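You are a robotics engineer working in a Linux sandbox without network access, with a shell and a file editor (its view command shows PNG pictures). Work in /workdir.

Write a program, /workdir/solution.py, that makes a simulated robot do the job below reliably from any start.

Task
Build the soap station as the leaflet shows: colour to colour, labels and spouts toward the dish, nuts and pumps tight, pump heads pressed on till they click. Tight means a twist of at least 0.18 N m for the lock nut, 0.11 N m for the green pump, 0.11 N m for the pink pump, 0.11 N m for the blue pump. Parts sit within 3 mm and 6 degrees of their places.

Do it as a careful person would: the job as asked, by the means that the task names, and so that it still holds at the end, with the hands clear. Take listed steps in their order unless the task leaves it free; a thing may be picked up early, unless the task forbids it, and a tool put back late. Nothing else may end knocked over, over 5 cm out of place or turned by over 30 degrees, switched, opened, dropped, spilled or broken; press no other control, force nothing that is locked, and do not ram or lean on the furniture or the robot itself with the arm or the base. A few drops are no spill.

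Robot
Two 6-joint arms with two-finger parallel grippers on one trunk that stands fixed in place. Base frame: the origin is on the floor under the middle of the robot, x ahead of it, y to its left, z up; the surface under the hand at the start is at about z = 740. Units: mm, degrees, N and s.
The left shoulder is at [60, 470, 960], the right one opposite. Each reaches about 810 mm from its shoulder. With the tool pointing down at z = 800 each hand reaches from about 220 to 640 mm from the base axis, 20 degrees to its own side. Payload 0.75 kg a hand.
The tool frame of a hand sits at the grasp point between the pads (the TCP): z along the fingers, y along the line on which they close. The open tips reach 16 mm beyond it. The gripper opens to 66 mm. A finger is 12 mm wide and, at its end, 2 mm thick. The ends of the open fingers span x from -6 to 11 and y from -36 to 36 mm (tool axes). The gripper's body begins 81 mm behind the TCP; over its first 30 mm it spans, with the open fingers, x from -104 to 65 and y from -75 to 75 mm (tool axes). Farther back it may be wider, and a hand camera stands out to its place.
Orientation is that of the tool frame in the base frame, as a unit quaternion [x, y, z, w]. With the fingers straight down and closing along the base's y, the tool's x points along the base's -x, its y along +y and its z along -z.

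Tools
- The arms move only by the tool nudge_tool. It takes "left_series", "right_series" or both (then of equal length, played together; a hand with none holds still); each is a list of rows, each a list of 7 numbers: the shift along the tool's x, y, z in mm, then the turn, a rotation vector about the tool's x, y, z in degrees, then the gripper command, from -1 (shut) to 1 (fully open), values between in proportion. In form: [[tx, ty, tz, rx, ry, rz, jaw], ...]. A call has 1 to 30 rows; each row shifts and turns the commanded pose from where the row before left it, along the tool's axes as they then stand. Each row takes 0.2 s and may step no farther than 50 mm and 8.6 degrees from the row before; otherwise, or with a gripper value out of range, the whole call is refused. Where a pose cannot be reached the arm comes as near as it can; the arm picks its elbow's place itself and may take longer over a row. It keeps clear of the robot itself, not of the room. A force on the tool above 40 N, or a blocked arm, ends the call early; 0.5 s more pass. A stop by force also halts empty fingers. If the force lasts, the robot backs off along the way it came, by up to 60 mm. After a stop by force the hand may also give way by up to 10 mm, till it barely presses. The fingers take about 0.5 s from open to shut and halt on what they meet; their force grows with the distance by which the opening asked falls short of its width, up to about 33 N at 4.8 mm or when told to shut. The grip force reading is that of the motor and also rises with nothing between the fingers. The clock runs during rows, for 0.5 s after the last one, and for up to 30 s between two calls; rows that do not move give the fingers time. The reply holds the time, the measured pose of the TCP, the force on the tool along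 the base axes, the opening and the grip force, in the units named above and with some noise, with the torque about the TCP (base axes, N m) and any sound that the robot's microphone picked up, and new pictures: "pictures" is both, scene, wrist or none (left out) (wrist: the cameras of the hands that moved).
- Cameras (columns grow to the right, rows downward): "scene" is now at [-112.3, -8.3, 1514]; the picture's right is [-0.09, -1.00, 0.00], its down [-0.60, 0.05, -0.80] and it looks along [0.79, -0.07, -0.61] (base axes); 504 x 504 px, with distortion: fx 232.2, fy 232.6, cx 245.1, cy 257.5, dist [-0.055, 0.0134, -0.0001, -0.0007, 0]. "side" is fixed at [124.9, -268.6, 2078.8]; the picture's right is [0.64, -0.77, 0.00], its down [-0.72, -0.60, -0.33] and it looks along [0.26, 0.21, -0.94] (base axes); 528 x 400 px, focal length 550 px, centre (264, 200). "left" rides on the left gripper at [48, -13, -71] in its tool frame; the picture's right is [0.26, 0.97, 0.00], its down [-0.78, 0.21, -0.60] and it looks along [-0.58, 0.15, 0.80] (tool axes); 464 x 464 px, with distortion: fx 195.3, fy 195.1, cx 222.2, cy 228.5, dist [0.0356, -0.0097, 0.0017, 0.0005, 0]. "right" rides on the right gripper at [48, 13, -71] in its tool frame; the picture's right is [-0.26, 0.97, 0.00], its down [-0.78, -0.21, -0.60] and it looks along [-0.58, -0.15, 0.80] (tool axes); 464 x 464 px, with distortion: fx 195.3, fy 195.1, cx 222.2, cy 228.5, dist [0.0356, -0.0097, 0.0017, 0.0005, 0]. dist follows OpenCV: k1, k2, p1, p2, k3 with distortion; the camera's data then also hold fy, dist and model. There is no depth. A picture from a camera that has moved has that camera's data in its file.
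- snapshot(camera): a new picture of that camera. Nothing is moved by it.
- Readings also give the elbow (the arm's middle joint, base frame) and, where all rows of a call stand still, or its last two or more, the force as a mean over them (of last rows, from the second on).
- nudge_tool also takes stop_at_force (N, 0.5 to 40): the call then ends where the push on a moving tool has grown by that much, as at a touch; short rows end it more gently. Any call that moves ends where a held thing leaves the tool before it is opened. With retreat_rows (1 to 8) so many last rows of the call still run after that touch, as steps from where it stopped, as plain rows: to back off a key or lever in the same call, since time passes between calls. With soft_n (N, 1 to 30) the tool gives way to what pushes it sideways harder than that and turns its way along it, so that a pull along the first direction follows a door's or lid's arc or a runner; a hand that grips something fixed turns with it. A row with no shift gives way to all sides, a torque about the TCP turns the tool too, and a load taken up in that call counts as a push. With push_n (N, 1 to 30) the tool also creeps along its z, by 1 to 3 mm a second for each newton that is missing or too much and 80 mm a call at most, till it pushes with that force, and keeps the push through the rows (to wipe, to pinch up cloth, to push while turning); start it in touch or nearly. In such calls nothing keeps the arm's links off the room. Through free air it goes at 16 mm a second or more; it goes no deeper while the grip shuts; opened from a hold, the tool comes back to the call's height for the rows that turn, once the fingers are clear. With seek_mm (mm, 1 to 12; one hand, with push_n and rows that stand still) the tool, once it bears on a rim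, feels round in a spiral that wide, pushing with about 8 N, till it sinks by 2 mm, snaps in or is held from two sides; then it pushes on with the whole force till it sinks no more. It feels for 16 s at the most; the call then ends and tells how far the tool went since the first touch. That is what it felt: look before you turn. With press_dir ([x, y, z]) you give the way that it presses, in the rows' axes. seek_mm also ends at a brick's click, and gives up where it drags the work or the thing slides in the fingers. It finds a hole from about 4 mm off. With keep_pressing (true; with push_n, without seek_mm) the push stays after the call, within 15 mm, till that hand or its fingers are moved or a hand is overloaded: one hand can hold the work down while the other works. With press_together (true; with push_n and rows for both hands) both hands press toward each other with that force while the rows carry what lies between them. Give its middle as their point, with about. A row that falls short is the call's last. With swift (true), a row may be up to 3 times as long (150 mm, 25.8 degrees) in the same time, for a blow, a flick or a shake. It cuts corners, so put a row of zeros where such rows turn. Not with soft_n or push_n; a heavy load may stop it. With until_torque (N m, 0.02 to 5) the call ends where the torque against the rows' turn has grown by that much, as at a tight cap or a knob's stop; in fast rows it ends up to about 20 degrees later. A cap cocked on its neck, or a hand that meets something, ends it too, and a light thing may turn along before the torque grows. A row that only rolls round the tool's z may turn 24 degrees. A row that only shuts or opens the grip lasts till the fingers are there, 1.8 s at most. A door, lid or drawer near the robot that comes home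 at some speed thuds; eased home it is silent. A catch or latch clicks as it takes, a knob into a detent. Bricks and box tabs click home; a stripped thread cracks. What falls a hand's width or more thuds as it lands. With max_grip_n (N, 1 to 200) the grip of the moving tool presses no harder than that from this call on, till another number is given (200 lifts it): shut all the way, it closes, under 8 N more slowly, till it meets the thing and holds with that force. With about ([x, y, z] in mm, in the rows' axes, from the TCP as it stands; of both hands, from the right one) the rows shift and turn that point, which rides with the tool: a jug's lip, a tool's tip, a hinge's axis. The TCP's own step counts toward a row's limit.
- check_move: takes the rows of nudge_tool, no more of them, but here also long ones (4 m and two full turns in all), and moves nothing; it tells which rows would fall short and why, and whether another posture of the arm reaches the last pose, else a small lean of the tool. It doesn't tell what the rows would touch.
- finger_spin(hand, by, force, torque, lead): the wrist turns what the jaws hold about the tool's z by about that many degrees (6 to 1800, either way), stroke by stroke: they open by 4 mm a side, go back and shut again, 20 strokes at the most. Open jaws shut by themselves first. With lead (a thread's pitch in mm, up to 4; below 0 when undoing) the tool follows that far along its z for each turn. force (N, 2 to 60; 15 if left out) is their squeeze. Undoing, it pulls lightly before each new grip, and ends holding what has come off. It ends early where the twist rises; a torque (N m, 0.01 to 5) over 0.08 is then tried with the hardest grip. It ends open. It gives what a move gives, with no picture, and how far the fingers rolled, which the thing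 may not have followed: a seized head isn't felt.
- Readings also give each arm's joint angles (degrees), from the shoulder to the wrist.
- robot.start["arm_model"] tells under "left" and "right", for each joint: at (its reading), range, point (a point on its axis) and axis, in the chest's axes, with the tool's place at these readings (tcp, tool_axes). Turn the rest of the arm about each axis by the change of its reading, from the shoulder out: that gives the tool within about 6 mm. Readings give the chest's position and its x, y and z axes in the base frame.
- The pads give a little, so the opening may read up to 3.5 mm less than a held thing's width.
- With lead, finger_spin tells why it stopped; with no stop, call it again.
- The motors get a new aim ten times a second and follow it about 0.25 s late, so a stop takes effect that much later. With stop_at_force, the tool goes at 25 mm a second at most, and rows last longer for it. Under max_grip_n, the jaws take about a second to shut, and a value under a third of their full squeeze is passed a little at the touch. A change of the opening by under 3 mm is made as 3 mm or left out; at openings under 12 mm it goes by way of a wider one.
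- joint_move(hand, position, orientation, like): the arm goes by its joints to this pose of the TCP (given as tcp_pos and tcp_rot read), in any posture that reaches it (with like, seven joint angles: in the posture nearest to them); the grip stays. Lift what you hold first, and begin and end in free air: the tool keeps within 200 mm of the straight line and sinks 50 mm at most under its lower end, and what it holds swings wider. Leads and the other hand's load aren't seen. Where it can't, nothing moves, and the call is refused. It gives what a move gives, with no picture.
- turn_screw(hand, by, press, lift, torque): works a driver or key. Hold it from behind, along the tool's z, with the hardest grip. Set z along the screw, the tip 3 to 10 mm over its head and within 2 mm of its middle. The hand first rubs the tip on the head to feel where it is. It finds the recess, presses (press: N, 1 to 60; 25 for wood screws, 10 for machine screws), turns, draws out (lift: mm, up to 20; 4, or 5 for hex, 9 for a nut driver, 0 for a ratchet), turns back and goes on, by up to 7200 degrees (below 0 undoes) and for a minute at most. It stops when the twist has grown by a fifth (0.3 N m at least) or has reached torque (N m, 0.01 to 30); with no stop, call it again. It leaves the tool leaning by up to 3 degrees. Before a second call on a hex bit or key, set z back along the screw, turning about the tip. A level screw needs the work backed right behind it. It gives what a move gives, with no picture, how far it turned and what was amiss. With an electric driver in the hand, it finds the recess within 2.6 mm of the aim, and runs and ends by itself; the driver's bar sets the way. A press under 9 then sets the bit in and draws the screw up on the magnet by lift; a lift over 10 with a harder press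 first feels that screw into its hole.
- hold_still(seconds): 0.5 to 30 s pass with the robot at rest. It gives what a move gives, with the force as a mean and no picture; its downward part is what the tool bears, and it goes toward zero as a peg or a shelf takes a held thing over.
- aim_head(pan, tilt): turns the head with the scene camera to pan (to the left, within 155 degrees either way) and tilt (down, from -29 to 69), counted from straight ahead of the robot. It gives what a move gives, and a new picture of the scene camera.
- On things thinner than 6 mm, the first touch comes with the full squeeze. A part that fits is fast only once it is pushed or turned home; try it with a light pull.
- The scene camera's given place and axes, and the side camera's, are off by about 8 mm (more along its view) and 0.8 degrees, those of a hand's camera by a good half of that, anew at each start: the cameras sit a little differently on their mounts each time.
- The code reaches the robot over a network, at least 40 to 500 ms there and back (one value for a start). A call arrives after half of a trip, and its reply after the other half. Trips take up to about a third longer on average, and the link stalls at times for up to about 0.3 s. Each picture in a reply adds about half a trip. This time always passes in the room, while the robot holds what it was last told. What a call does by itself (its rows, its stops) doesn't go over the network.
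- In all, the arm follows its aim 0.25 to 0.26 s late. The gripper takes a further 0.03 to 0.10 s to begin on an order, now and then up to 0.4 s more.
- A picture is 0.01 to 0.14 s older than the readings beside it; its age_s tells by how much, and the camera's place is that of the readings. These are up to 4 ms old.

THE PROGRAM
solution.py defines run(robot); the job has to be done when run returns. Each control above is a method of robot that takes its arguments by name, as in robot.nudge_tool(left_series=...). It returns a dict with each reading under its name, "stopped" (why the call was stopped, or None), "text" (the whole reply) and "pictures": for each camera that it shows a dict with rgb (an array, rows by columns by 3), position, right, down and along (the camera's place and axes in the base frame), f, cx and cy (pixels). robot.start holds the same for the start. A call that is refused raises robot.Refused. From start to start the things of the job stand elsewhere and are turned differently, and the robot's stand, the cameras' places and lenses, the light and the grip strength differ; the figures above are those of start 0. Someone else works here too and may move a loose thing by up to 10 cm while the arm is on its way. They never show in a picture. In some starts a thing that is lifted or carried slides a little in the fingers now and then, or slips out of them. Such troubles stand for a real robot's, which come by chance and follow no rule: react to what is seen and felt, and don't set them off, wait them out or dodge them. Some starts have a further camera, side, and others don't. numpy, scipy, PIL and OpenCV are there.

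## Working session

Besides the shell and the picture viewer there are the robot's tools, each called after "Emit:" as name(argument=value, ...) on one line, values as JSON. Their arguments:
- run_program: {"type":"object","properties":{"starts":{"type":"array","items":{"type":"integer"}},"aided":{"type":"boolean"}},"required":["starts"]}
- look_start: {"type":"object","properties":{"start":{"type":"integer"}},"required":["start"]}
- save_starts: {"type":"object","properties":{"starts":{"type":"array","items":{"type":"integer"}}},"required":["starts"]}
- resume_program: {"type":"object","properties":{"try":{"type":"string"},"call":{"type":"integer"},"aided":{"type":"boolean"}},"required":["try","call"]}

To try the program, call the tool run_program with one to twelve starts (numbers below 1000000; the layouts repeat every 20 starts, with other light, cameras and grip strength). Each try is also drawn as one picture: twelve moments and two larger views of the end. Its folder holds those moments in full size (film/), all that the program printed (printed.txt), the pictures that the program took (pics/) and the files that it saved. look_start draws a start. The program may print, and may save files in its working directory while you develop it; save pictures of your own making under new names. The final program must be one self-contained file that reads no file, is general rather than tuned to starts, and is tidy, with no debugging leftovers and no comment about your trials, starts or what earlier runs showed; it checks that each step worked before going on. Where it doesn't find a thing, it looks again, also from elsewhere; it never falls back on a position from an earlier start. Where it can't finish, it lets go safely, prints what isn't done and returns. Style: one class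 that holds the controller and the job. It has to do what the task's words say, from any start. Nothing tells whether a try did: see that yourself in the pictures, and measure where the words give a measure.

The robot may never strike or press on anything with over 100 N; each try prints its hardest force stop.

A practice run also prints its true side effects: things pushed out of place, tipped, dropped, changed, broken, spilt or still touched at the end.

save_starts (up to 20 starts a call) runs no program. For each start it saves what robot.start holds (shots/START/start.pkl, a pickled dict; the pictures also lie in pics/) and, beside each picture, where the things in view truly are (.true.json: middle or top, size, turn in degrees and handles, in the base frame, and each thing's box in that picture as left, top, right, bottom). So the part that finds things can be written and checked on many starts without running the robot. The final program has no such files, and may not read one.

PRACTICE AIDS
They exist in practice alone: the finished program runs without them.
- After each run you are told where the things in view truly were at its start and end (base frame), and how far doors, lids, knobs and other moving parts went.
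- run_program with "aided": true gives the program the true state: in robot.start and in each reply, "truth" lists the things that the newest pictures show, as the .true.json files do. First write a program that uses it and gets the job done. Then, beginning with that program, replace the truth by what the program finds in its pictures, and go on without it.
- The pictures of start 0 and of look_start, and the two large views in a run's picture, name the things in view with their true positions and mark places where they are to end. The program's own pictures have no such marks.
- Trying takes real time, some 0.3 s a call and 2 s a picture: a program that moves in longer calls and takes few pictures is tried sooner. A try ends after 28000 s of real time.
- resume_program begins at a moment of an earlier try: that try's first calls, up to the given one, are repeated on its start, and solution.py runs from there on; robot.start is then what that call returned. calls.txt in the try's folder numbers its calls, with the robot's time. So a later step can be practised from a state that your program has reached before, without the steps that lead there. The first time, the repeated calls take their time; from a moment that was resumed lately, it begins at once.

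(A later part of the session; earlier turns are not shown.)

```bash
cd /workdir && cat src/g_survey.py; cat dev_tail.py build.py t34.py; cat q14.py | head -40
```

```text
    # ------------------------------------------------------------ looking round

    def look_round(self, arm, target, count, distances=(250, 330)):
        """Yields pictures of a point, taken from well-spread places and with the wrist in many postures."""
        points, postures, marks = self.obstacles(arm.held), [], []
        for _ in range(600):
            yaw, tilt, lean = bearing(target - arm.shoulder) + self.rng.uniform(-160, 160), *self.rng.uniform((-25, -22), (35, 22))
            tool = self.viewpoint(arm, target, self.rng.uniform(*distances), yaw, tilt, lean)
            q = self.joints_for(arm, tool)
            if effort(q) < 2.5 and self.clearance(arm, q, points, 66, None, 25) >= 25:
                postures.append(q)
                marks.append(np.r_[place(tool, arm.mount[:3, 3]) / 60, q[3:] / (40, 40, 120)])
            if len(postures) >= 12 * count:
                break
        chosen, gaps = [], -np.array([effort(q) for q in postures])
        while len(chosen) < min(count, len(postures)):
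            chosen.append(gaps.argmax())
            gaps = norm(np.array(marks)[:, None] - np.array(marks)[chosen], axis=2).min(1)
        arm.jaw = arm.jaw if arm.held else 1.0
        for q in sorted((postures[k] for k in chosen), key=lambda q: -q[5] * np.sign(arm.q[5])):
            yield self.travel(arm, self.tool_at(arm, q), look=True)

    def nearest_arm(self, point):
        arm = min(self.arms, key=lambda arm: norm(point - arm.shoulder))
        self.make_room(arm)
        return arm

    def posed(self, views):
        """The hands' pictures, each with its camera's pose as it is now estimated."""
        for view in views:
            view.pose = self.tool_at(view.arm, view.q) @ view.arm.mount
        return views

    def floor_at(self, point):
        inside = any((np.abs(place(inv(tray.pose), point)[:2]) < (130, 110)).all() for tray in self.trays)
        return TRAY_FLOOR if inside else TABLE

    def locate(self, name, views, centre, radius, cell=2, tries=4, raised=0):
        """The best fit of a thing to these pictures, within radius of centre and lying so much above the floor."""
        model, kind, fits = model_of(name), kind_of(name), []
        floor = (TRAY_FLOOR if kind else TABLE) + raised
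        others = self.bodies(self.things.get(name), *(arm.held for arm in self.arms))
        solids = [body for body in others if kind and all(body[0] is not tray.model for tray in self.trays)]

        def vacant(pose):
            return gap_to(np.vstack([place(pose, model.skin[::3]), place(pose, model.centre)]), solids, 0) > -4

        def attempt(seed, rest):
            fit = fit_views(views, model, seed, (1.5 * cell, 1.5 * cell, 2, 0.5, 0.5, 4), others)
            rise = fit.pose[2, 3] - rest[2, 3] - floor
            if vacant(fit.pose):
                fits.append(Record(**vars(fit), rest=rest, score=fit.share * min(fit.count * cell / 120, 1) - 0.004 * abs(rise)))

        for rest in kind.poses if kind else [np.eye(4)]:
            seeds = likely_poses(views, model, shift(z=floor) @ rest, centre, radius, cell)
            for seed in itertools.islice(filter(vacant, seeds), tries):
                attempt(seed, rest)
        if not fits:
            return Record(share=0.0, count=0)
        best = max(fits, key=lambda fit: fit.score)
        for along in (-9, -4.5, 4.5, 9) if model.size > 60 else ():
            attempt(best.pose @ shift(along), best.rest)
        best = max(fits, key=lambda fit: fit.score)
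        note('locate', name, 'share %.2f n %d' % (best.share, best.count), untwist(best.pose), raised)
        leaning = fit_freely(views, model, best.pose, others) if kind else best
        if leaning.share > best.share + 0.07 and vacant(leaning.pose):
            best = leaning
        if raised or best is leaning and kind:
            return Record(pose=best.pose, share=best.share, count=best.count, sigmas=(2, 2, 2, 2, 2, 2))
        flat = upright(*best.pose[:2, 3], self.floor_at(best.pose[:3, 3]) if kind else TABLE, yaw_of(best.pose @ inv(best.rest)))
        return Record(pose=flat @ best.rest, share=best.share, count=best.count, sigmas=(2.5, 2.5, 0.5, 0.3, 0.3, 2))

    def search(self, name, centre, views=()):
        """Finds a thing in these pictures, else in new ones, taken round centre and then ever farther from it."""
        kind, stand = kind_of(name), self.things['stand'].pose[:3, 3]
        cell, least = (2, kind.plain) if kind else (3, 0.55)
        spots = [centre] * (1 + bool(views)) + [centre + 190 * heading(angle) for angle in (90, -90, 180, 0, 135, -135, 45, -45)]
        for spot in spots:
            spot = np.r_[spot[:2], TABLE + 25]
            views = self.posed(views or list(self.look_round(self.nearest_arm(spot), spot, 5, (270, 330))))
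            fits = [self.locate(name, views, spot, 170, cell)] if views else []
            if fits and kind and name in self.things and fits[0].share < least + 0.15 and norm(spot - stand) < 220:
                fits += [self.locate(name, views, stand, 130, raised=raised) for raised in STAND_LEVELS]
            fit = max((fit for fit in fits if fit.count > 60), key=lambda fit: fit.share, default=None)
            if fit and fit.share > least:
                thing = self.add_thing(name, fit.pose, fit.sigmas)
                if name.endswith('bottle'):
                    self.find_label(thing, views)
                return thing
            views = ()
        raise Trouble(f'the {name} is not to be found')

    def labels(self, bottle, views):
        """For each of a bottle's four faces, how much speaks for its bearing the label."""
        hue, pose = HUE[bottle.name.split()[0]], self.pose_of(bottle)
        return np.array([label_evidence(self.posed(views), pose @ turn(Z, yaw), hue, self.bodies(bottle)) for yaw in range(0, 360, 90)])

    def find_label(self, bottle, views):
        """Turns the estimate of a bottle so that its front is the face with the label."""
        evidence, centre = self.labels(bottle, views), place(self.pose_of(bottle), bottle.model.centre)
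        for _ in range(3):
            if np.diff(np.sort(evidence))[-1] < 0.6:
                evidence += self.labels(bottle, list(self.look_round(self.nearest_arm(centre), centre, 3)))
        note('label', bottle.name, evidence)
        self.assume(bottle, bottle.parent, bottle.pose @ turn(Z, 90 * evidence.argmax()), (2, 2, 1, 0.5, 0.5, 2))

    def inspect(self, thing):
        """Makes sure of where a thing is, and searches for it if it is not where it was."""
        centre, views, seen = place(self.pose_of(thing), thing.model.centre), [], 0
        for view in self.look_round(self.nearest_arm(centre), centre, 5, (220, 300)):
            views.append(view)
            fit = self.see(view, thing, 0.5 if thing.kind else 0.6)
            seen += fit.good
            if seen >= 2 and 2 * seen > len(views):
                return
        self.search(thing.name, centre, views)

    def find_stand(self):
        """Finds the stand, the colours of its pockets and the leaflet with the head's camera."""
        hues = np.array([HUE[colour][:3] for colour in COLOURS])
        for pan, tilt in ((0, 50), (15, 42), (-15, 42), (0, 58), (35, 50), (-35, 50)):
            self.read(self.robot.aim_head(pan=pan, tilt=tilt))
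            view = make_view(self.reply['pictures']['scene'])
            stand = self.locate('stand', [view], (480, 8 * pan), 400, 4, 12)
            if stand.share < 0.55:
                continue
            spots = place(inv(view.pose) @ stand.pose, [(x, ROW, 25) for x in POCKETS])
            tints = lookup(blurred(view, 1.0), pixels(view, spots)[None])[0] @ hues.T
            order = max(itertools.permutations(range(3)), key=lambda order: tints[range(3), order].sum())
            leaflet = self.locate('leaflet', [view], stand.pose[:2, 3] + (250, 0), 200, 8)
            if tints[range(3), order].min() > 0.4 and leaflet.share > 0.35:
                self.pockets = {COLOURS[k]: x for k, x in zip(order, POCKETS)}
                self.add_thing('leaflet', leaflet.pose @ shift(x=-25), np.zeros(6))
                return self.add_thing('stand', stand.pose, (12, 12, 0.3, 0.1, 0.1, 1.5))
        raise Trouble('the stand is not to be found')

    def calibrate(self, arm):
        """Measures an arm's errors in pictures of the stand and of its fingers, and returns the pictures."""
        for _ in range(3):
            stand, views, seen = self.things['stand'], [], 0
            for view in self.look_round(arm, place(stand.pose, 22 * Z), 6, (265, 330)):
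                seen += self.see(view, stand, 0.65, ()).good
                views.append(view)
            if seen >= 4:
                break
            self.park(arm)
            self.find_stand()
        for view in views[:4]:
            self.see_fingers(view)
        for view in views:
            self.cover(view)
        return views

    def survey(self):
        """Measures the arms' errors, and finds the stand, the trays and the parts."""
        for arm in self.arms:
            self.park(arm)
        stand, sides = self.find_stand(), []
        for arm in self.arms:
            self.make_room(arm)
            views = self.calibrate(arm)
            spot = stand.pose[:3, 3] + (0, 275 * arm.side, 22)
            for view in self.look_round(arm, spot, 5, (265, 330)):
                self.see(view, stand, 0.65, ())
                views.append(view)
            sides.append(Record(spot=spot, views=views, near=views[-5:]))
        self.find_parts(sides)

    def find_parts(self, sides):
        everything = self.posed([view for side in sides for view in side.views])
        leaflet = self.things['leaflet']
        fit = self.locate('leaflet', everything[::2], leaflet.pose[:2, 3], 70, 4)
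        if fit.share > 0.5:
            leaflet.pose = fit.pose
        sides.sort(key=lambda side: -self.locate('bottle tray', side.near, side.spot, 120, 3).share)
        contents = [f'{colour} {part}' for part in ('bottle', 'head', 'pump') for colour in COLOURS], ['bar', 'dish', 'grid', 'nut 1', 'nut 2']
        for side, name, parts in zip(sides, ('bottle tray', 'parts tray'), contents):
            self.trays.append(self.search(name, side.spot, side.near))
            for part in parts:
                self.search(part, self.trays[-1].pose[:3, 3], side.near)
        for colour in COLOURS:
            self.find_label(self.things[colour + ' bottle'], sides[0].views)
        if self.things['bar'].pose[2, 3] > TRAY_FLOOR + 8:
            self.add_thing('supports', self.things['bar'].pose, np.zeros(6))
        self.unexplored = 0
        self.front = min(place(tray.pose, tray.model.corners)[:, 0].min() for tray in self.trays) - 15


# ======================================================================== development harness
import pickle, time, traceback, base64, zlib
np.set_printoptions(precision=2, suppress=True, linewidth=200)
NAMES = {'soap station stand': 'stand', 'drip dish': 'dish', 'drip grid': 'grid', 'lock bar': 'bar', 'pump bottle tray': 'left tray',
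         'soap stand tray': 'right tray', 'soap station leaflet': 'leaflet', 'lock nut': 'nut'}
for _c in COLOURS:
    NAMES.update({_c + ' pump bottle': _c + ' bottle', _c + ' pump': _c + ' pump', _c + ' pump head': _c + ' head'})
LOG = Record(calls=[], fits=[], lines=[], shots=0, t=0.0, states={}, truth={}, quiet=True)


def note(*words):
    LOG.lines.append('%3d %6.1f ' % (len(LOG.calls), LOG.t) + ' '.join(str(w) for w in words))
    if not LOG.quiet:
        print(LOG.lines[-1])


class Logged:
    def __init__(self, robot):
        self.robot, self.Refused, self.start = robot, robot.Refused, robot.start
        LOG.start = {k: v for k, v in robot.start.items()}

    def __getattr__(self, name):
        if name == 'truth': raise AttributeError(name)
        def call(**args):
            try:
                r = getattr(self.robot, name)(**args)
            except self.Refused as e:
                LOG.calls.append((name, args, str(e))); note('REFUSED', name, e); raise
            light = {k: v for k, v in r.items() if k != 'pictures'}
            light['pictures'] = {c: {**{k: v for k, v in p.items() if k != 'rgb'}, 'sum': int(np.asarray(p['rgb']).sum())} for c, p in r.get('pictures', {}).items()}
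            LOG.calls.append((name, args, light)); LOG.t = r.get('time_s', LOG.t)
            if r.get('pictures') and r.get('truth'): self.truth = {i: t for i, t in enumerate(r['truth'])}
            if r.get('stopped'): note('STOPPED', name, r['stopped'])
            known = ('time_s', 'left_', 'right_', 'head pan', 'chest', 'head pan', 'left joints', 'right joints', 'truth', 'text', 'pictures', 'stopped', 'stops so far')
            extra = {k: v for k, v in r.items() if not k.startswith(known)}
            if extra: note(name, extra)
            return r
        return call


def true_pose(t):
    name = NAMES.get(t['name'], '')
    pose = upright(*t['centre'][:2], t['foot_top_z'][0], t['yaw'])
    if name.endswith('pump'): pose = pose @ shift(z=70)
    if name.endswith('head'): pose = pose @ shift(y=21.5)
    if name.endswith('tray'): pose = pose @ turn(Z, 90)
    return pose




class Dev(SoapStation):
    def match(self, view, model, pose, dependence, behind=(), doubt=0.0):
        fit = super().match(view, model, pose, dependence, behind, doubt)
        fit.name = next((n for n, t in self.things.items() if t.model is model and np.allclose(self.pose_of(t), pose)), 'fingers')
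        fit.view, fit.expected, fit.wide = view, inv(self.pose_of(view.arm) @ view.arm.mount) @ pose, np.ndim(doubt) > 0 and np.abs(doubt).max() > 0
        return fit

    def absorb(self, fit, least):
        super().absorb(fit, least); view = fit.view
        LOG.fits.append(dict(call=len(LOG.calls), name=fit.name, arm=view.arm.name, expected=fit.expected, pose=fit.pose, good=fit.good, cov=fit.cov,
                             width=view.arm.width, mount=view.arm.mount, cam=self.pose_of(view.arm) @ view.arm.mount, q=view.arm.q, share=fit.share,
                             world={n: self.pose_of(t) for n, t in self.things.items()}))
        if fit.count or fit.share: note('   fit', fit.name, ({1: 'SLID', 0.1: 'ok crept'}.get(getattr(fit, 'slid', 0), 'ok ')) if fit.good else 'BAD', 'share %.2f n %d off %.1f' % (fit.share, fit.count, fit.off), fit.away.round(1))
        return fit

    def follow(self, arm, path, look=False, push=None, **options):
        q0, aim0 = arm.q, arm.aim
        view = super().follow(arm, path, look, push, **options)
        if getattr(LOG, 'moves', False): note('      want', path[-1] - q0, 'err', arm.q - path[-1], 'tcp', (self.tool_at(arm, arm.q) - self.tool_at(arm, path[-1]))[:3, 3].round(1))
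        return view

    def checkpoint(self, label):
        state = {k: v for k, v in vars(self).items() if k not in ('robot', 'views', 'reply')}
        for t in self.things.values(): t.model = t.kind = None
        LOG.states[len(LOG.calls)] = pickle.dumps(state)
        self.relink()
        note('=====', label)
        if hasattr(self.robot, 'truth'):
            T = self.robot.truth; st = next((true_pose(t) for t in T.values() if NAMES.get(t['name'], '') == 'stand'), None)
            for t in T.values():
                if st is not None and label.split(' ', 1)[-1].rstrip(' 12') == NAMES.get(t['name'], ''): note('  truth', t['name'], untwist(inv(st) @ true_pose(t)).round(1)[[0, 1, 2, 5]])

    def restore(self, blob):
        vars(self).update(pickle.loads(blob))
        self.relink()

    def relink(self):
        for n, t in self.things.items(): t.model, t.kind = model_of(n), kind_of(n)


def run(robot):
    t0 = time.process_time()
    if STATE:
        job = Dev.__new__(Dev); job.robot, job.views = Logged(robot), []; LOG.calls += [('', {}, '')] * BASE
        job.restore(zlib.decompress(base64.b64decode(STATE))); job.read(robot.start)
    else:
        job = Dev(Logged(robot))
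    try:
        experiment(job)
    except Exception:
        note(traceback.format_exc()[-500:]); print(traceback.format_exc()[-150:])
    note('cpu %.0f' % (time.process_time() - t0))
    if LOG.quiet:
        pickle.dump(vars(LOG), open('log.pkl', 'wb')); open('trace.txt', 'w').write('\n'.join(LOG.lines) + '\n')
    return job
"""build.py final | build.py EXP.py [RUN CALL]"""
import sys,glob,pickle,zlib,base64
src='\n\n'.join(open(f).read() if not open(f).read().startswith('    ') else '\0'+open(f).read() for f in sorted(glob.glob('/workdir/src/[a-z]_*.py'))).replace('\n\n\0','\n')
if sys.argv[1]!='final':
    state=''
    if len(sys.argv)>2:
        state=base64.b64encode(zlib.compress(pickle.load(open(f'runs/{sys.argv[2]}/log.pkl','rb'))['states'][int(sys.argv[3])])).decode()
    src+=open('/workdir/dev_tail.py').read()+'\n\nSTATE = %r\nBASE = %d\n\n'%(state,int(sys.argv[3]) if state else 0)+open(sys.argv[1]).read()
if sys.argv[1]=='final':
    import re
    src=''.join(l for l in src.splitlines(True) if not re.match(r'\s*(note\(|self\.checkpoint\()',l))
compile(src,'solution.py','exec'); open('/workdir/solution.py','w').write(src); print(len(src.split('\n')),'lines')
from dev import *
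import sys
def state(run,call,cls=Dev):
    L=getlog(run); job=cls.__new__(cls); job.robot=None; job.restore(L.states[call]); return job
def culprit(job,arm,tool,width,thing):
    out=[]
    for n,t in job.things.items():
        if t is thing: continue
        P=place(job.pose_of(t),t.model.skin); fr=[arm.base@l for l in links(ORIGIN,job.joints_for(arm,tool)+arm.offset)]
        for part,B in (('fingers',hand_at(tool,width+8)[:2]),('palm',hand_at(tool,width+8)[2:]),('forearm',[(FOREARM_BODY,fr[3])]),('way',[b for z in (15,40,70) for b in hand_at(withdrawn(tool,z),width+8)])):
            g=gap_to(P,B,6)
            if g<5: out.append('%s-%s %.1f'%(part,n,g))
    return out
def explain(job,step,top=8):
    T=job.things; d=T[step.name]; out=[]
    for arm in job.arms:
        for g in d.kind.grips:
            for yaw in range(0,360,d.model.period or 45):
                goal=T['stand'].pose@step.seat@turn(Z,yaw)
                c=job.awkwardness(arm,(d.pose@g.pose)[None],d.kind.lift)[0],job.awkwardness(arm,(goal@g.pose)[None],job.headroom(d))[0]
                if sum(c)<12: out.append((sum(c)+g.cost,arm,g,goal,c))
    for c,arm,g,goal,cs in sorted(out,key=lambda o:o[0])[:top]: print(arm.name,g.tilt,g.pose[:2,3].round(),np.round(cs,1),culprit(job,arm,d.pose@g.pose,g.width,d),culprit(job,arm,goal@g.pose,g.width,d))
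if __name__=='__main__':
    job=state('025_start122',60); job.things['stand'].pose=upright(407.1,80.6,740,88.1); explain(job,job.pending()[0])
    job=state('025_start128',56); job.things['stand'].pose=upright(488.4,78.9,740,-90.5); explain(job,job.pending()[0])
    job=state('025_start128',434); job.things['stand'].pose=upright(506,77.5,740,90); explain(job,job.pending()[0])
from dev import *
obs=pickle.load(open('/tmp/bot.pkl','rb'))
def make(colour,label,a=18.,z0=25.,z1=70.):
    hue, side = HUE[colour], (-21.85, 21.85)
    marks=[edge((-a+1, -21.85, z), (a-1, -21.85, z), -Y, s*Z, hue, hue) for s, z in ((1, z0), (-1, z1))] + [edge((s*a, -21.85, z0+1), (s*a, -21.85, z1-1), -Y, -s*X, hue, hue) for s in (-1, 1)]
    return shape([corners(side, side, (5, 78), hue, 3.5), rectangle(side, side, 83.15, 1, hue, radius=3.5, corner=5),
                  rectangle(side, side, 0, -1, hue, radius=3.5, corner=5), barrel(0, 0, (92, 110), 11.1, hue),
                  ring(Z * 112.3, 11.1, 1, hue, rounding=1), ring(Z * 110.5, 7.55, 1, BRIGHT, BRIGHT, hole=True, step=2)]+marks*label,
                 [box((-21.5, 21.5), (-21.5, 21.5), (0, 83)), cylinder(0, 0, (83, 111.5), 11)], period=360)
if __name__=='__main__':
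  ims=[]
  for colour in COLOURS:
    O=sorted(obs[colour],key=lambda o:unit(inv(o[1])[:3,3]-50*Z)[1])[:6]
    def fn(a=17.,z0=25.,z1=70.): return make(colour,1,a,z0,z1)
    O=[[v,fit_pose(v,make(colour,0),T,c,b).pose,c,b] for v,T,c,b in O]
    g=refine_dims(fn,['a','z0','z1'],O,4,bias=False)
    ims+=[draw(v,[(fn(**g),T)],4,True,b,380) for v,T,c,b in O[:4]]
  sheet('a',ims,4,1,True)
```

```bash
cd /workdir && cp -r src src_027 && cat q9.py && for k in head pump; do python q9.py $k 027_ | cut -c1-170 | head -30; done
```

```text
import glob,re,sys,collections
kind=sys.argv[1]
for f in sorted(glob.glob('runs/0[2-9]*/trace.txt')):
    if not any(a in f for a in sys.argv[2:]): continue
    cur=None
    for l in open(f):
        w=l.split()
        if len(w)<3 or not w[0].isdigit(): continue
        if w[2]=='plan':
            if cur: print(cur)
            cur=f[5:8]+'_'+f[14:17]+' '+w[0]+' '+w[-2][0]+w[-1] if kind in w[3:-3] else None
        if cur is None: continue
        if w[2] in('hover','sought','down','left','sunk'):
            v=[float(x) for x in re.findall(r'-?\d+\.?\d*(?:e-?\d+)?',l.split('[')[1])]
            cur+={'hover':' H(%.1f,%.1f)'%tuple(v[:2]),'sought':' S(%.0f,%.0f,%.0f)'%tuple(v[:3]),'down':' d%.0f'%v[2],'left':' ok(%.1f,%.1f)'%tuple(v[:2]),'sunk':' %.0f,%.0f,%.1f'%tuple(v[:3])}[w[2]].replace('-0,','0,')
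            if w[2]=='left': print(cur); cur=None
        elif w[2]=='TROUBLE': print(cur+' !'+' '.join(w[-3:])[:20]); cur=None
027_161 654 l-10 H(0.2,0.1) 1,0,12.3 1,1,8.5 0,0,7.1 0,1,4.5 d5 ok(0.9,-0.6)
027_161 679 l-20 H(0.6,-0.2) 1,1,8.2 0,1,5.3 d6 ok(0.3,-0.8)
027_161 702 l0 H(-0.8,-0.9) 2,-1,13.7 1,0,10.4 0,-1,8.6 0,0,7.4 0,-1,7.0 0,-1,6.1 d6 ok(0.3,-0.8)
027_162 710 l10 H(0.6,-0.5) 0,-1,9.9 0,-1,8.9 0,-1,7.4 0,-2,7.0 0,-1,6.4 d7 ok(-0.2,-0.8)
027_162 739 l-10 H(0.2,-0.3) 0,0,14.2 1,0,11.1 1,0,8.4 1,-1,6.4 d6 ok(0.6,-0.3)
027_162 766 l10 H(0.2,-0.9) 1,0,11.5 1,0,8.7 1,-2,7.8 0,-1,6.9 d7 ok(-0.4,-0.8)
027_164 602 l-30 H(-0.3,0.1) 1,-1,12.7 1,-1,8.2 1,0,5.8 d5 ok(-0.2,-1.0)
027_164 644 l-10 H(-0.4,-0.1) 0,-1,13.2 0,-2,8.9 0,0,6.8 d7 ok(-0.3,-0.7)
027_164 673 l10 H(0.9,-1.0) 0,-1,12.7 0,-1,10.2 0,-1,9.3 0,-1,7.5 0,-1,7.3 0,0,7.1 d7 ok(-0.3,-0.5)
027_170 719 l-10 H(0.5,-0.0) 0,0,12.6 0,0,10.0 0,1,9.0 1,1,8.5 1,1,8.0 S(0,1,5) d5 ok(0.3,-0.5)
027_170 749 l-10 H(0.6,-0.7) 0,-1,11.6 0,-1,9.5 1,0,8.4 1,0,7.7 1,-1,7.4 d7 ok(0.3,-1.2)
027_170 779 l-30 H(0.5,-0.9) 0,-1,8.2 0,-1,7.0 0,-1,6.5 d5 ok(-0.4,-0.8)
027_176 637 l-20 H(0.4,-1.9) 0,0,8.9 0,0,7.3 0,1,6.7 d7 ok(0.3,-0.6)
027_176 665 l10 H(0.1,-0.5) 1,0,12.4 0,-1,8.1 1,0,7.5 1,0,6.7 d7 ok(-0.4,-0.1)
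027_176 691 l-20 H(0.2,-1.0) 0,1,10.4 1,0,8.7 1,1,6.5 d6 ok(0.1,0.0)
027_161 472 l10 H(-0.3,0.0) 0,0,17.4 -1,0,14.5 0,1,12.4 -1,1,9.4 -1,1,6.7 d6 ok(-0.5,0.2)
027_161 522 l0 H(0.5,0.5) -1,0,13.8 0,0,9.8 0,1,6.7 d6 ok(0.3,0.1)
027_161 597 l-50 H(-0.9,0.3) -1,0,15.4 -1,0,10.8 -1,0,7.7 d6 ok(-0.8,0.0)
027_162 524 l10 H(0.6,0.7) 0,1,16.4 -1,1,11.9 0,0,7.7 d6 ok(0.4,0.2)
027_162 579 l0 H(-0.6,0.4) 2,0,19.3 1,1,14.8 1,0,11.1 0,0,6.7 d7 ok(0.6,0.1)
027_162 652 l50 H(-0.5,-0.1) 0,-1,14.9 -1,0,9.7 -1,1,5.9 d6 ok(-0.5,-0.4)
027_164 443 l0 H(-0.2,0.4) -1,1,14.7 -1,1,10.4 -1,1,6.9 d7 ok(-0.1,0.1)
027_164 492 l0 H(-1.0,0.1) 2,-1,16.0 1,1,12.5 1,0,9.4 1,0,7.2 d7 ok(0.2,0.1)
027_164 546 l10 H(-1.0,-1.1) 0,1,16.3 1,1,12.5 0,1,8.7 1,1,6.4 d7 ok(-0.0,0.4)
027_170 475 l0 H(-0.7,-0.8) 1,0,17.9 1,-2,14.7 0,0,10.7 0,0,7.5 d7 ok(-0.4,-0.2)
027_170 615 l0 H(0.2,1.0) -2,-1,15.2 0,1,11.7 -1,0,7.2 d6 ok(-0.4,-0.4)
027_170 664 l0 H(-0.2,-0.3) -2,0,16.4 -2,0,11.9 -2,-1,7.3 d7 ok(-0.1,-0.7)
027_176 454 l0 H(-0.7,0.7) -1,1,16.0 -1,1,13.7 0,0,11.1 -1,0,8.6 0,0,7.4 d7 ok(-0.4,0.2)
027_176 506 l0 H(-0.6,0.2) 0,0,13.9 -1,0,9.6 0,-1,7.2 d7 ok(-0.1,-0.1)
027_176 576 l50 H(0.0,-0.0) 0,0,16.5 0,-1,14.5 0,1,10.7 0,0,7.2 d7 ok(-0.2,0.2)
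027_179 428 l0 H(-0.4,0.5) 1,1,16.4 0,1,14.2 -1,1,10.7 1,0,7.2 d7 ok(0.6,0.0)
027_179 480 l0 H(-1.6,1.0) 2,0,16.3 2,0,13.7 0,0,9.9 2,1,6.7 d7 ok(0.4,0.6)
```

```bash
cd /workdir && sed -n 1,110p src/b_vision.py; cat dev.py | head -60
```

```text
# ---------------------------------------------------------------- outlines of things
# An outline is a table of samples along a thing's edges. Each has a point, the edge's direction,
# the normals of the two faces that meet there, the radius of the rounding between them, and the
# colour contrast that is expected across it: against the background, and between the two faces.

PLANES = 14
NONE = (0, 0, 0, 0)
BRIGHT = (1 / 75, 1 / 75, 1 / 75, 0)
FAINT = (1 / 40, 1 / 40, 1 / 40, 0)
DARK = (-1 / 50, -1 / 50, -1 / 50, 0)
EITHER = (1 / 50, 1 / 50, 1 / 50, 1)
WOOD = (1 / 25, 0, -1 / 25, 0)
HUE = {'green': (-1 / 22, 1 / 15, -1 / 47, 0), 'pink': (1 / 22, -1 / 22, 0, 0), 'blue': (-1 / 22, 0, 1 / 22, 0)}


def edge(a, b, face, other, outer, crease=NONE, radius=0.0, step=3.0):
    a, b = np.array(a, float), np.array(b, float)
    count = max(1, round(norm(b - a) / step))
    points = a + np.outer((np.arange(count) + 0.5) / count, b - a)
    return np.c_[points, np.tile(np.r_[unit(b - a), face, other, radius, outer, crease], (count, 1))]


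def ring(centre, radius, face, outer, crease=NONE, hole=False, rounding=0.0, step=2.5):
    """The rim of a disc or of a hole in a face that looks up (face 1) or down (face -1)."""
    count = max(12, round(2 * np.pi * radius / step))
    rows = []
    for angle in np.arange(count) * 360 / count:
        out = heading(angle)
        wall = -out if hole else out
        rows.append(np.r_[centre + out * radius - rounding * (wall + face * Z), np.cross(Z, out),
                          face * Z, wall, rounding, outer, crease])
    return np.array(rows)


def rectangle(x, y, z, face, outer, crease=NONE, hole=False, radius=0.0, corner=1.5, step=3.0):
    """The rim of a rectangular face or of a hole in a face; x and y are its extents."""
    s, rows = -1 if hole else 1, []
    for side, i in ((-1, 0), (1, 1)):
        level, across, along = z - face * radius, y[i] - side * s * radius, x[i] - side * s * radius
        rows.append(edge((x[0] + corner, across, level), (x[1] - corner, across, level),
                         face * Z, side * s * Y, outer, crease, radius, step))
        rows.append(edge((along, y[0] + corner, level), (along, y[1] - corner, level),
                         face * Z, side * s * X, outer, crease, radius, step))
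    return np.vstack(rows)


def corners(x, y, z, outer, radius=0.0, step=3.0):
    """The four upright edges of a box."""
    return np.vstack([edge((x[i] - a * radius, y[j] - b * radius, z[0]), (x[i] - a * radius, y[j] - b * radius, z[1]),
                           a * X, b * Y, outer, NONE, radius, step)
                      for (i, a), (j, b) in itertools.product(((0, -1), (1, 1)), repeat=2)])


def barrel(x, y, z, radius, outer, step=2.5):
    """The sides of an upright cylinder."""
    return corners((x - radius, x + radius), (y - radius, y + radius), z, outer, radius, step)


def solid(points):
    """The convex body round these points: its corners, its bounding planes and samples of its skin."""
    hull = ConvexHull(np.array(points, float))
    planes = np.unique(hull.equations.round(3), axis=0)
    skin = []
    for triangle in hull.points[hull.simplices]:
        count = int(np.ptp(triangle, axis=0).max() / 4) + 1
        a, b = np.nonzero(np.tri(count + 1)[::-1])
        skin.append(np.c_[a, b, count - a - b] @ triangle / count)
    skin = np.vstack(skin)
    return Record(corners=hull.points[hull.vertices], planes=np.resize(planes, (PLANES, 4)),
                  skin=skin[np.unique((skin / 3.5).round(), axis=0, return_index=True)[1]])


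def box(x, y, z):
    return solid(list(itertools.product(x, y, z)))


def cylinder(x, y, z, radius):
    return solid([heading(angle) * radius + (x, y, level) for angle in range(0, 360, 30) for level in z])


def shape(edges, solids, **traits):
    corners, skin = (np.vstack([getattr(body, part) for body in solids]) for part in ('corners', 'skin'))
    centre = (corners.min(0) + corners.max(0)) / 2
    return Record(edges=np.vstack(edges), planes=np.array([body.planes for body in solids]), corners=corners,
                  skin=skin, centre=centre, size=norm(corners - centre, axis=1).max(), **traits)


def distances(planes, points):
    """How far each point lies outside the nearest of these solids, at least; below zero inside."""
    return (planes[..., :3] @ points.T + planes[..., 3:]).max(1).min(0)


def hidden(planes, points, eye, grow=-1.2):
    """Which of the points lie behind one of these solids, seen from the eye."""
    start = planes[..., :3] @ points.T + planes[..., 3:] - grow
    fall = start - (planes[..., :3] @ eye + planes[..., 3] - grow)[..., None] + 1e-9
    enter, leave = np.where(fall > 0, start / fall, 0).max(1), np.where(fall < 0, start / fall, 1).min(1)
    return (np.minimum(leave, 1) > np.maximum(enter, 0)).any(0)


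def visible_edges(model, eye):
    """Point, direction, inward direction and contrast of the samples that show from the eye."""
    e = model.edges
    centre, along, face, other, radius = e[:, :3], e[:, 3:6], e[:, 6:9], e[:, 9:12], e[:, 12:13]
    sight = unit(eye - centre)
    first, second = (face * sight).sum(1) > 0, (other * sight).sum(1) > 0
    outer = first != second
    out = unit(np.cross(along, sight))
    out *= np.sign((out * (face + other)).sum(1, keepdims=True))
import glob
open('/tmp/all.py','w').write('\n'.join(open(_f).read() for _f in sorted(glob.glob('/workdir/src/[a-z]_*.py')))); exec(compile(open('/tmp/all.py').read(),'/tmp/all.py','exec'))
import pickle, json, time
from tools import load, truth, save, sheet, zoom, pic
np.set_printoptions(precision=2,suppress=True,linewidth=200)
SH={'left':np.array([60,470,960.]),'right':np.array([60,-470,960.])}
def tcp(r,h): return frame(Rotation.from_quat(r[h+'_tcp_rot']).as_matrix(),r[h+'_tcp_pos'])
def draw(view,items,k=3,crop=True,behind=(),size=None):
    S=[project_edges(view,m,p,behind) for m,p in items]; S=[s for s in S if s is not None]
    im=cv2.resize(view.rgb.clip(0,255).astype('uint8'),None,fx=k,fy=k,interpolation=cv2.INTER_CUBIC)
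    for s in S:
        o,pl=find_edges(view,s,2)
        for (u,v),a,b in zip(s.uv,o,pl):
            cv2.circle(im,(int((u+.5)*k),int((v+.5)*k)),1,(0,255,255) if b>.2 and abs(a)<1 else (255,0,0),-1)
    if crop and S:
        uv=np.vstack([s.uv for s in S]); c=(uv.min(0)+uv.max(0))/2; r=(uv.max(0)-uv.min(0)).max()/2+12
        im=cv2.getRectSubPix(im,(int(2*r*k),int(2*r*k)),tuple(float(x) for x in (c*k).round()))
    if size: im=cv2.resize(im,(size,size),interpolation=cv2.INTER_AREA if im.shape[0]>size else cv2.INTER_CUBIC)
    return im
def darkmask(view):
    m=(blurred(view,1).max(2)<62).astype('uint8'); m=cv2.morphologyEx(m,cv2.MORPH_OPEN,np.ones((7,7)))
    view.covered=cv2.dilate(m,np.ones((9,9))).astype('float32')
from scipy.optimize import least_squares
from scipy.spatial import cKDTree
import inspect
def refine_dims(fn,names,obs,rounds=3,fixed={},bias=True):
    """obs: list of [view,pose,cov,behind]; poses are refitted (prior: the given pose), dims updated"""
    g={k:p.default for k,p in inspect.signature(fn).parameters.items()}; g.update(fixed)
    for it in range(rounds):
        M=fn(**g); Ms=[fn(**{**g,k:g[k]+.002}) for k in names]
        n=len(names)+1; H=np.eye(n)*.05; b=np.zeros(n); rms=[]
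        if not bias: H[-1,-1]=1e9
        for v,T,cov,beh in obs:
            f=fit_pose(v,M,T,cov,beh,search=False); s=project_edges(v,M,f.pose,beh)
            if s is None: continue
            o,pl=find_edges(v,s,2.5); w=2*s.weight*pl/(1+(o/.9)**2)**2
            A=np.einsum('ni,nij->nj',s.normal,s.motion); B=[]
            for m in Ms:
                P=visible_edges(m,inv(f.pose)[:3,3])[0]; d,i=cKDTree(P).query(s.points)
                B.append(np.where(d<.02,np.einsum('nj,nj->n',A[:,:3],P[i]-s.points)/.002,0))
            B=np.array(B+[(s.cue[:,3]==0)*np.sign(s.cue[:,:3].sum(1).round(3))]).T
            Pi=inv(cov+1e-8*np.eye(6)); away=untwist(inv(T)@f.pose)
            Haa=inv((A.T*w)@A+Pi); Hab=(A.T*w)@B
            H+=(B.T*w)@B-Hab.T@Haa@Hab; b+=B.T@(w*o)-Hab.T@Haa@(A.T@(w*o)-Pi@away); rms.append(np.sqrt((w*o*o).sum()/w.sum()))
        d=np.linalg.solve(H,b); sd=np.sqrt(np.diag(inv(H)))
        for k,x in zip(names,d): g[k]+=x
        print(' '.join('%s=%.2f(%.2f)'%(k,g[k],e) for k,e in zip(names,sd)),'bias %.2f'%d[-1],'rms %.2f'%np.mean(rms))
    return g
def getlog(run):
    L=Record(**pickle.load(open(f'/workdir/runs/{run}/log.pkl','rb'))); L.run=run; return L
def picture(L,call,cam):
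    p=dict(L.calls[call-1][2]['pictures'][cam]); k=sum(1 for c in L.calls[call:] if isinstance(c[2],dict) and cam in c[2]['pictures']); f=sorted(glob.glob(f'/workdir/runs/{L.run}/pics/*_{cam}.png'))[-1-k]
    p['rgb']=cv2.imread(f)[...,::-1]; assert p['rgb'].sum()==p['sum'],f
    return p
def fitview(L,f):
    v=make_view(picture(L,f['call'],f['arm'])); v.arm=Record(width=f['width'],mount=f['mount']); SoapStation.cover(None,v); v.pose=f['cam']; return v
def others(f,name):
    return [(model_of(n),inv(f['cam'])@p) for n,p in f['world'].items() if n!=name]
def show(run,calls,name='a',cols=3,k=1.4,only=None):
    L=getlog(run); ims=[]
```

```bash
cd /workdir && for f in runs/027_*/trace.txt; do echo $f $(grep -c "fit stand ok\|fit stand SLID" $f) $(grep "fit stand BAD" $f | awk '{printf "%s(%s,%s) ", $1,$7,$9}' | cut -c1-420); done; grep -n "shown" src/b_vision.py
```

```text
runs/027_start161/trace.txt 241 10(1.00,11) 573(0.49,70)
runs/027_start162/trace.txt 279 14(0.64,112)
runs/027_start163/trace.txt 97 22(1.00,9)
runs/027_start164/trace.txt 247 13(0.63,137)
runs/027_start166/trace.txt 92 331(0.08,18) 332(0.06,20) 333(0.10,25) 334(0.08,18) 335(0.07,16) 366(0.58,144) 367(0.56,175) 368(0.50,111) 369(0.49,80) 386(0.57,188) 387(0.54,98) 388(0.45,105) 389(0.59,146)
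runs/027_start168/trace.txt 177 13(1.00,8) 287(0.11,70) 288(0.16,70) 289(0.24,106) 290(0.21,95) 291(0.16,74) 292(0.18,68)
runs/027_start170/trace.txt 253 389(0.14,37) 390(0.09,12) 392(0.13,16) 393(0.09,9) 395(0.04,3) 400(0.06,11) 401(0.13,39) 402(0.07,17) 403(0.08,19) 404(0.09,17)
runs/027_start171/trace.txt 194 14(0.64,103)
runs/027_start176/trace.txt 224 591(1.00,6) 592(0.93,13) 594(0.93,13)
runs/027_start179/trace.txt 213
267:            return Record(pose=expected, cov=cov, info=np.zeros((6, 6)), pull=np.zeros(6), share=0.0, count=0, shown=0, off=0.0)
280:                  share=np.average(found, 0, seen.weight), count=(found * seen.weight).sum(), shown=seen.weight.sum(),
```

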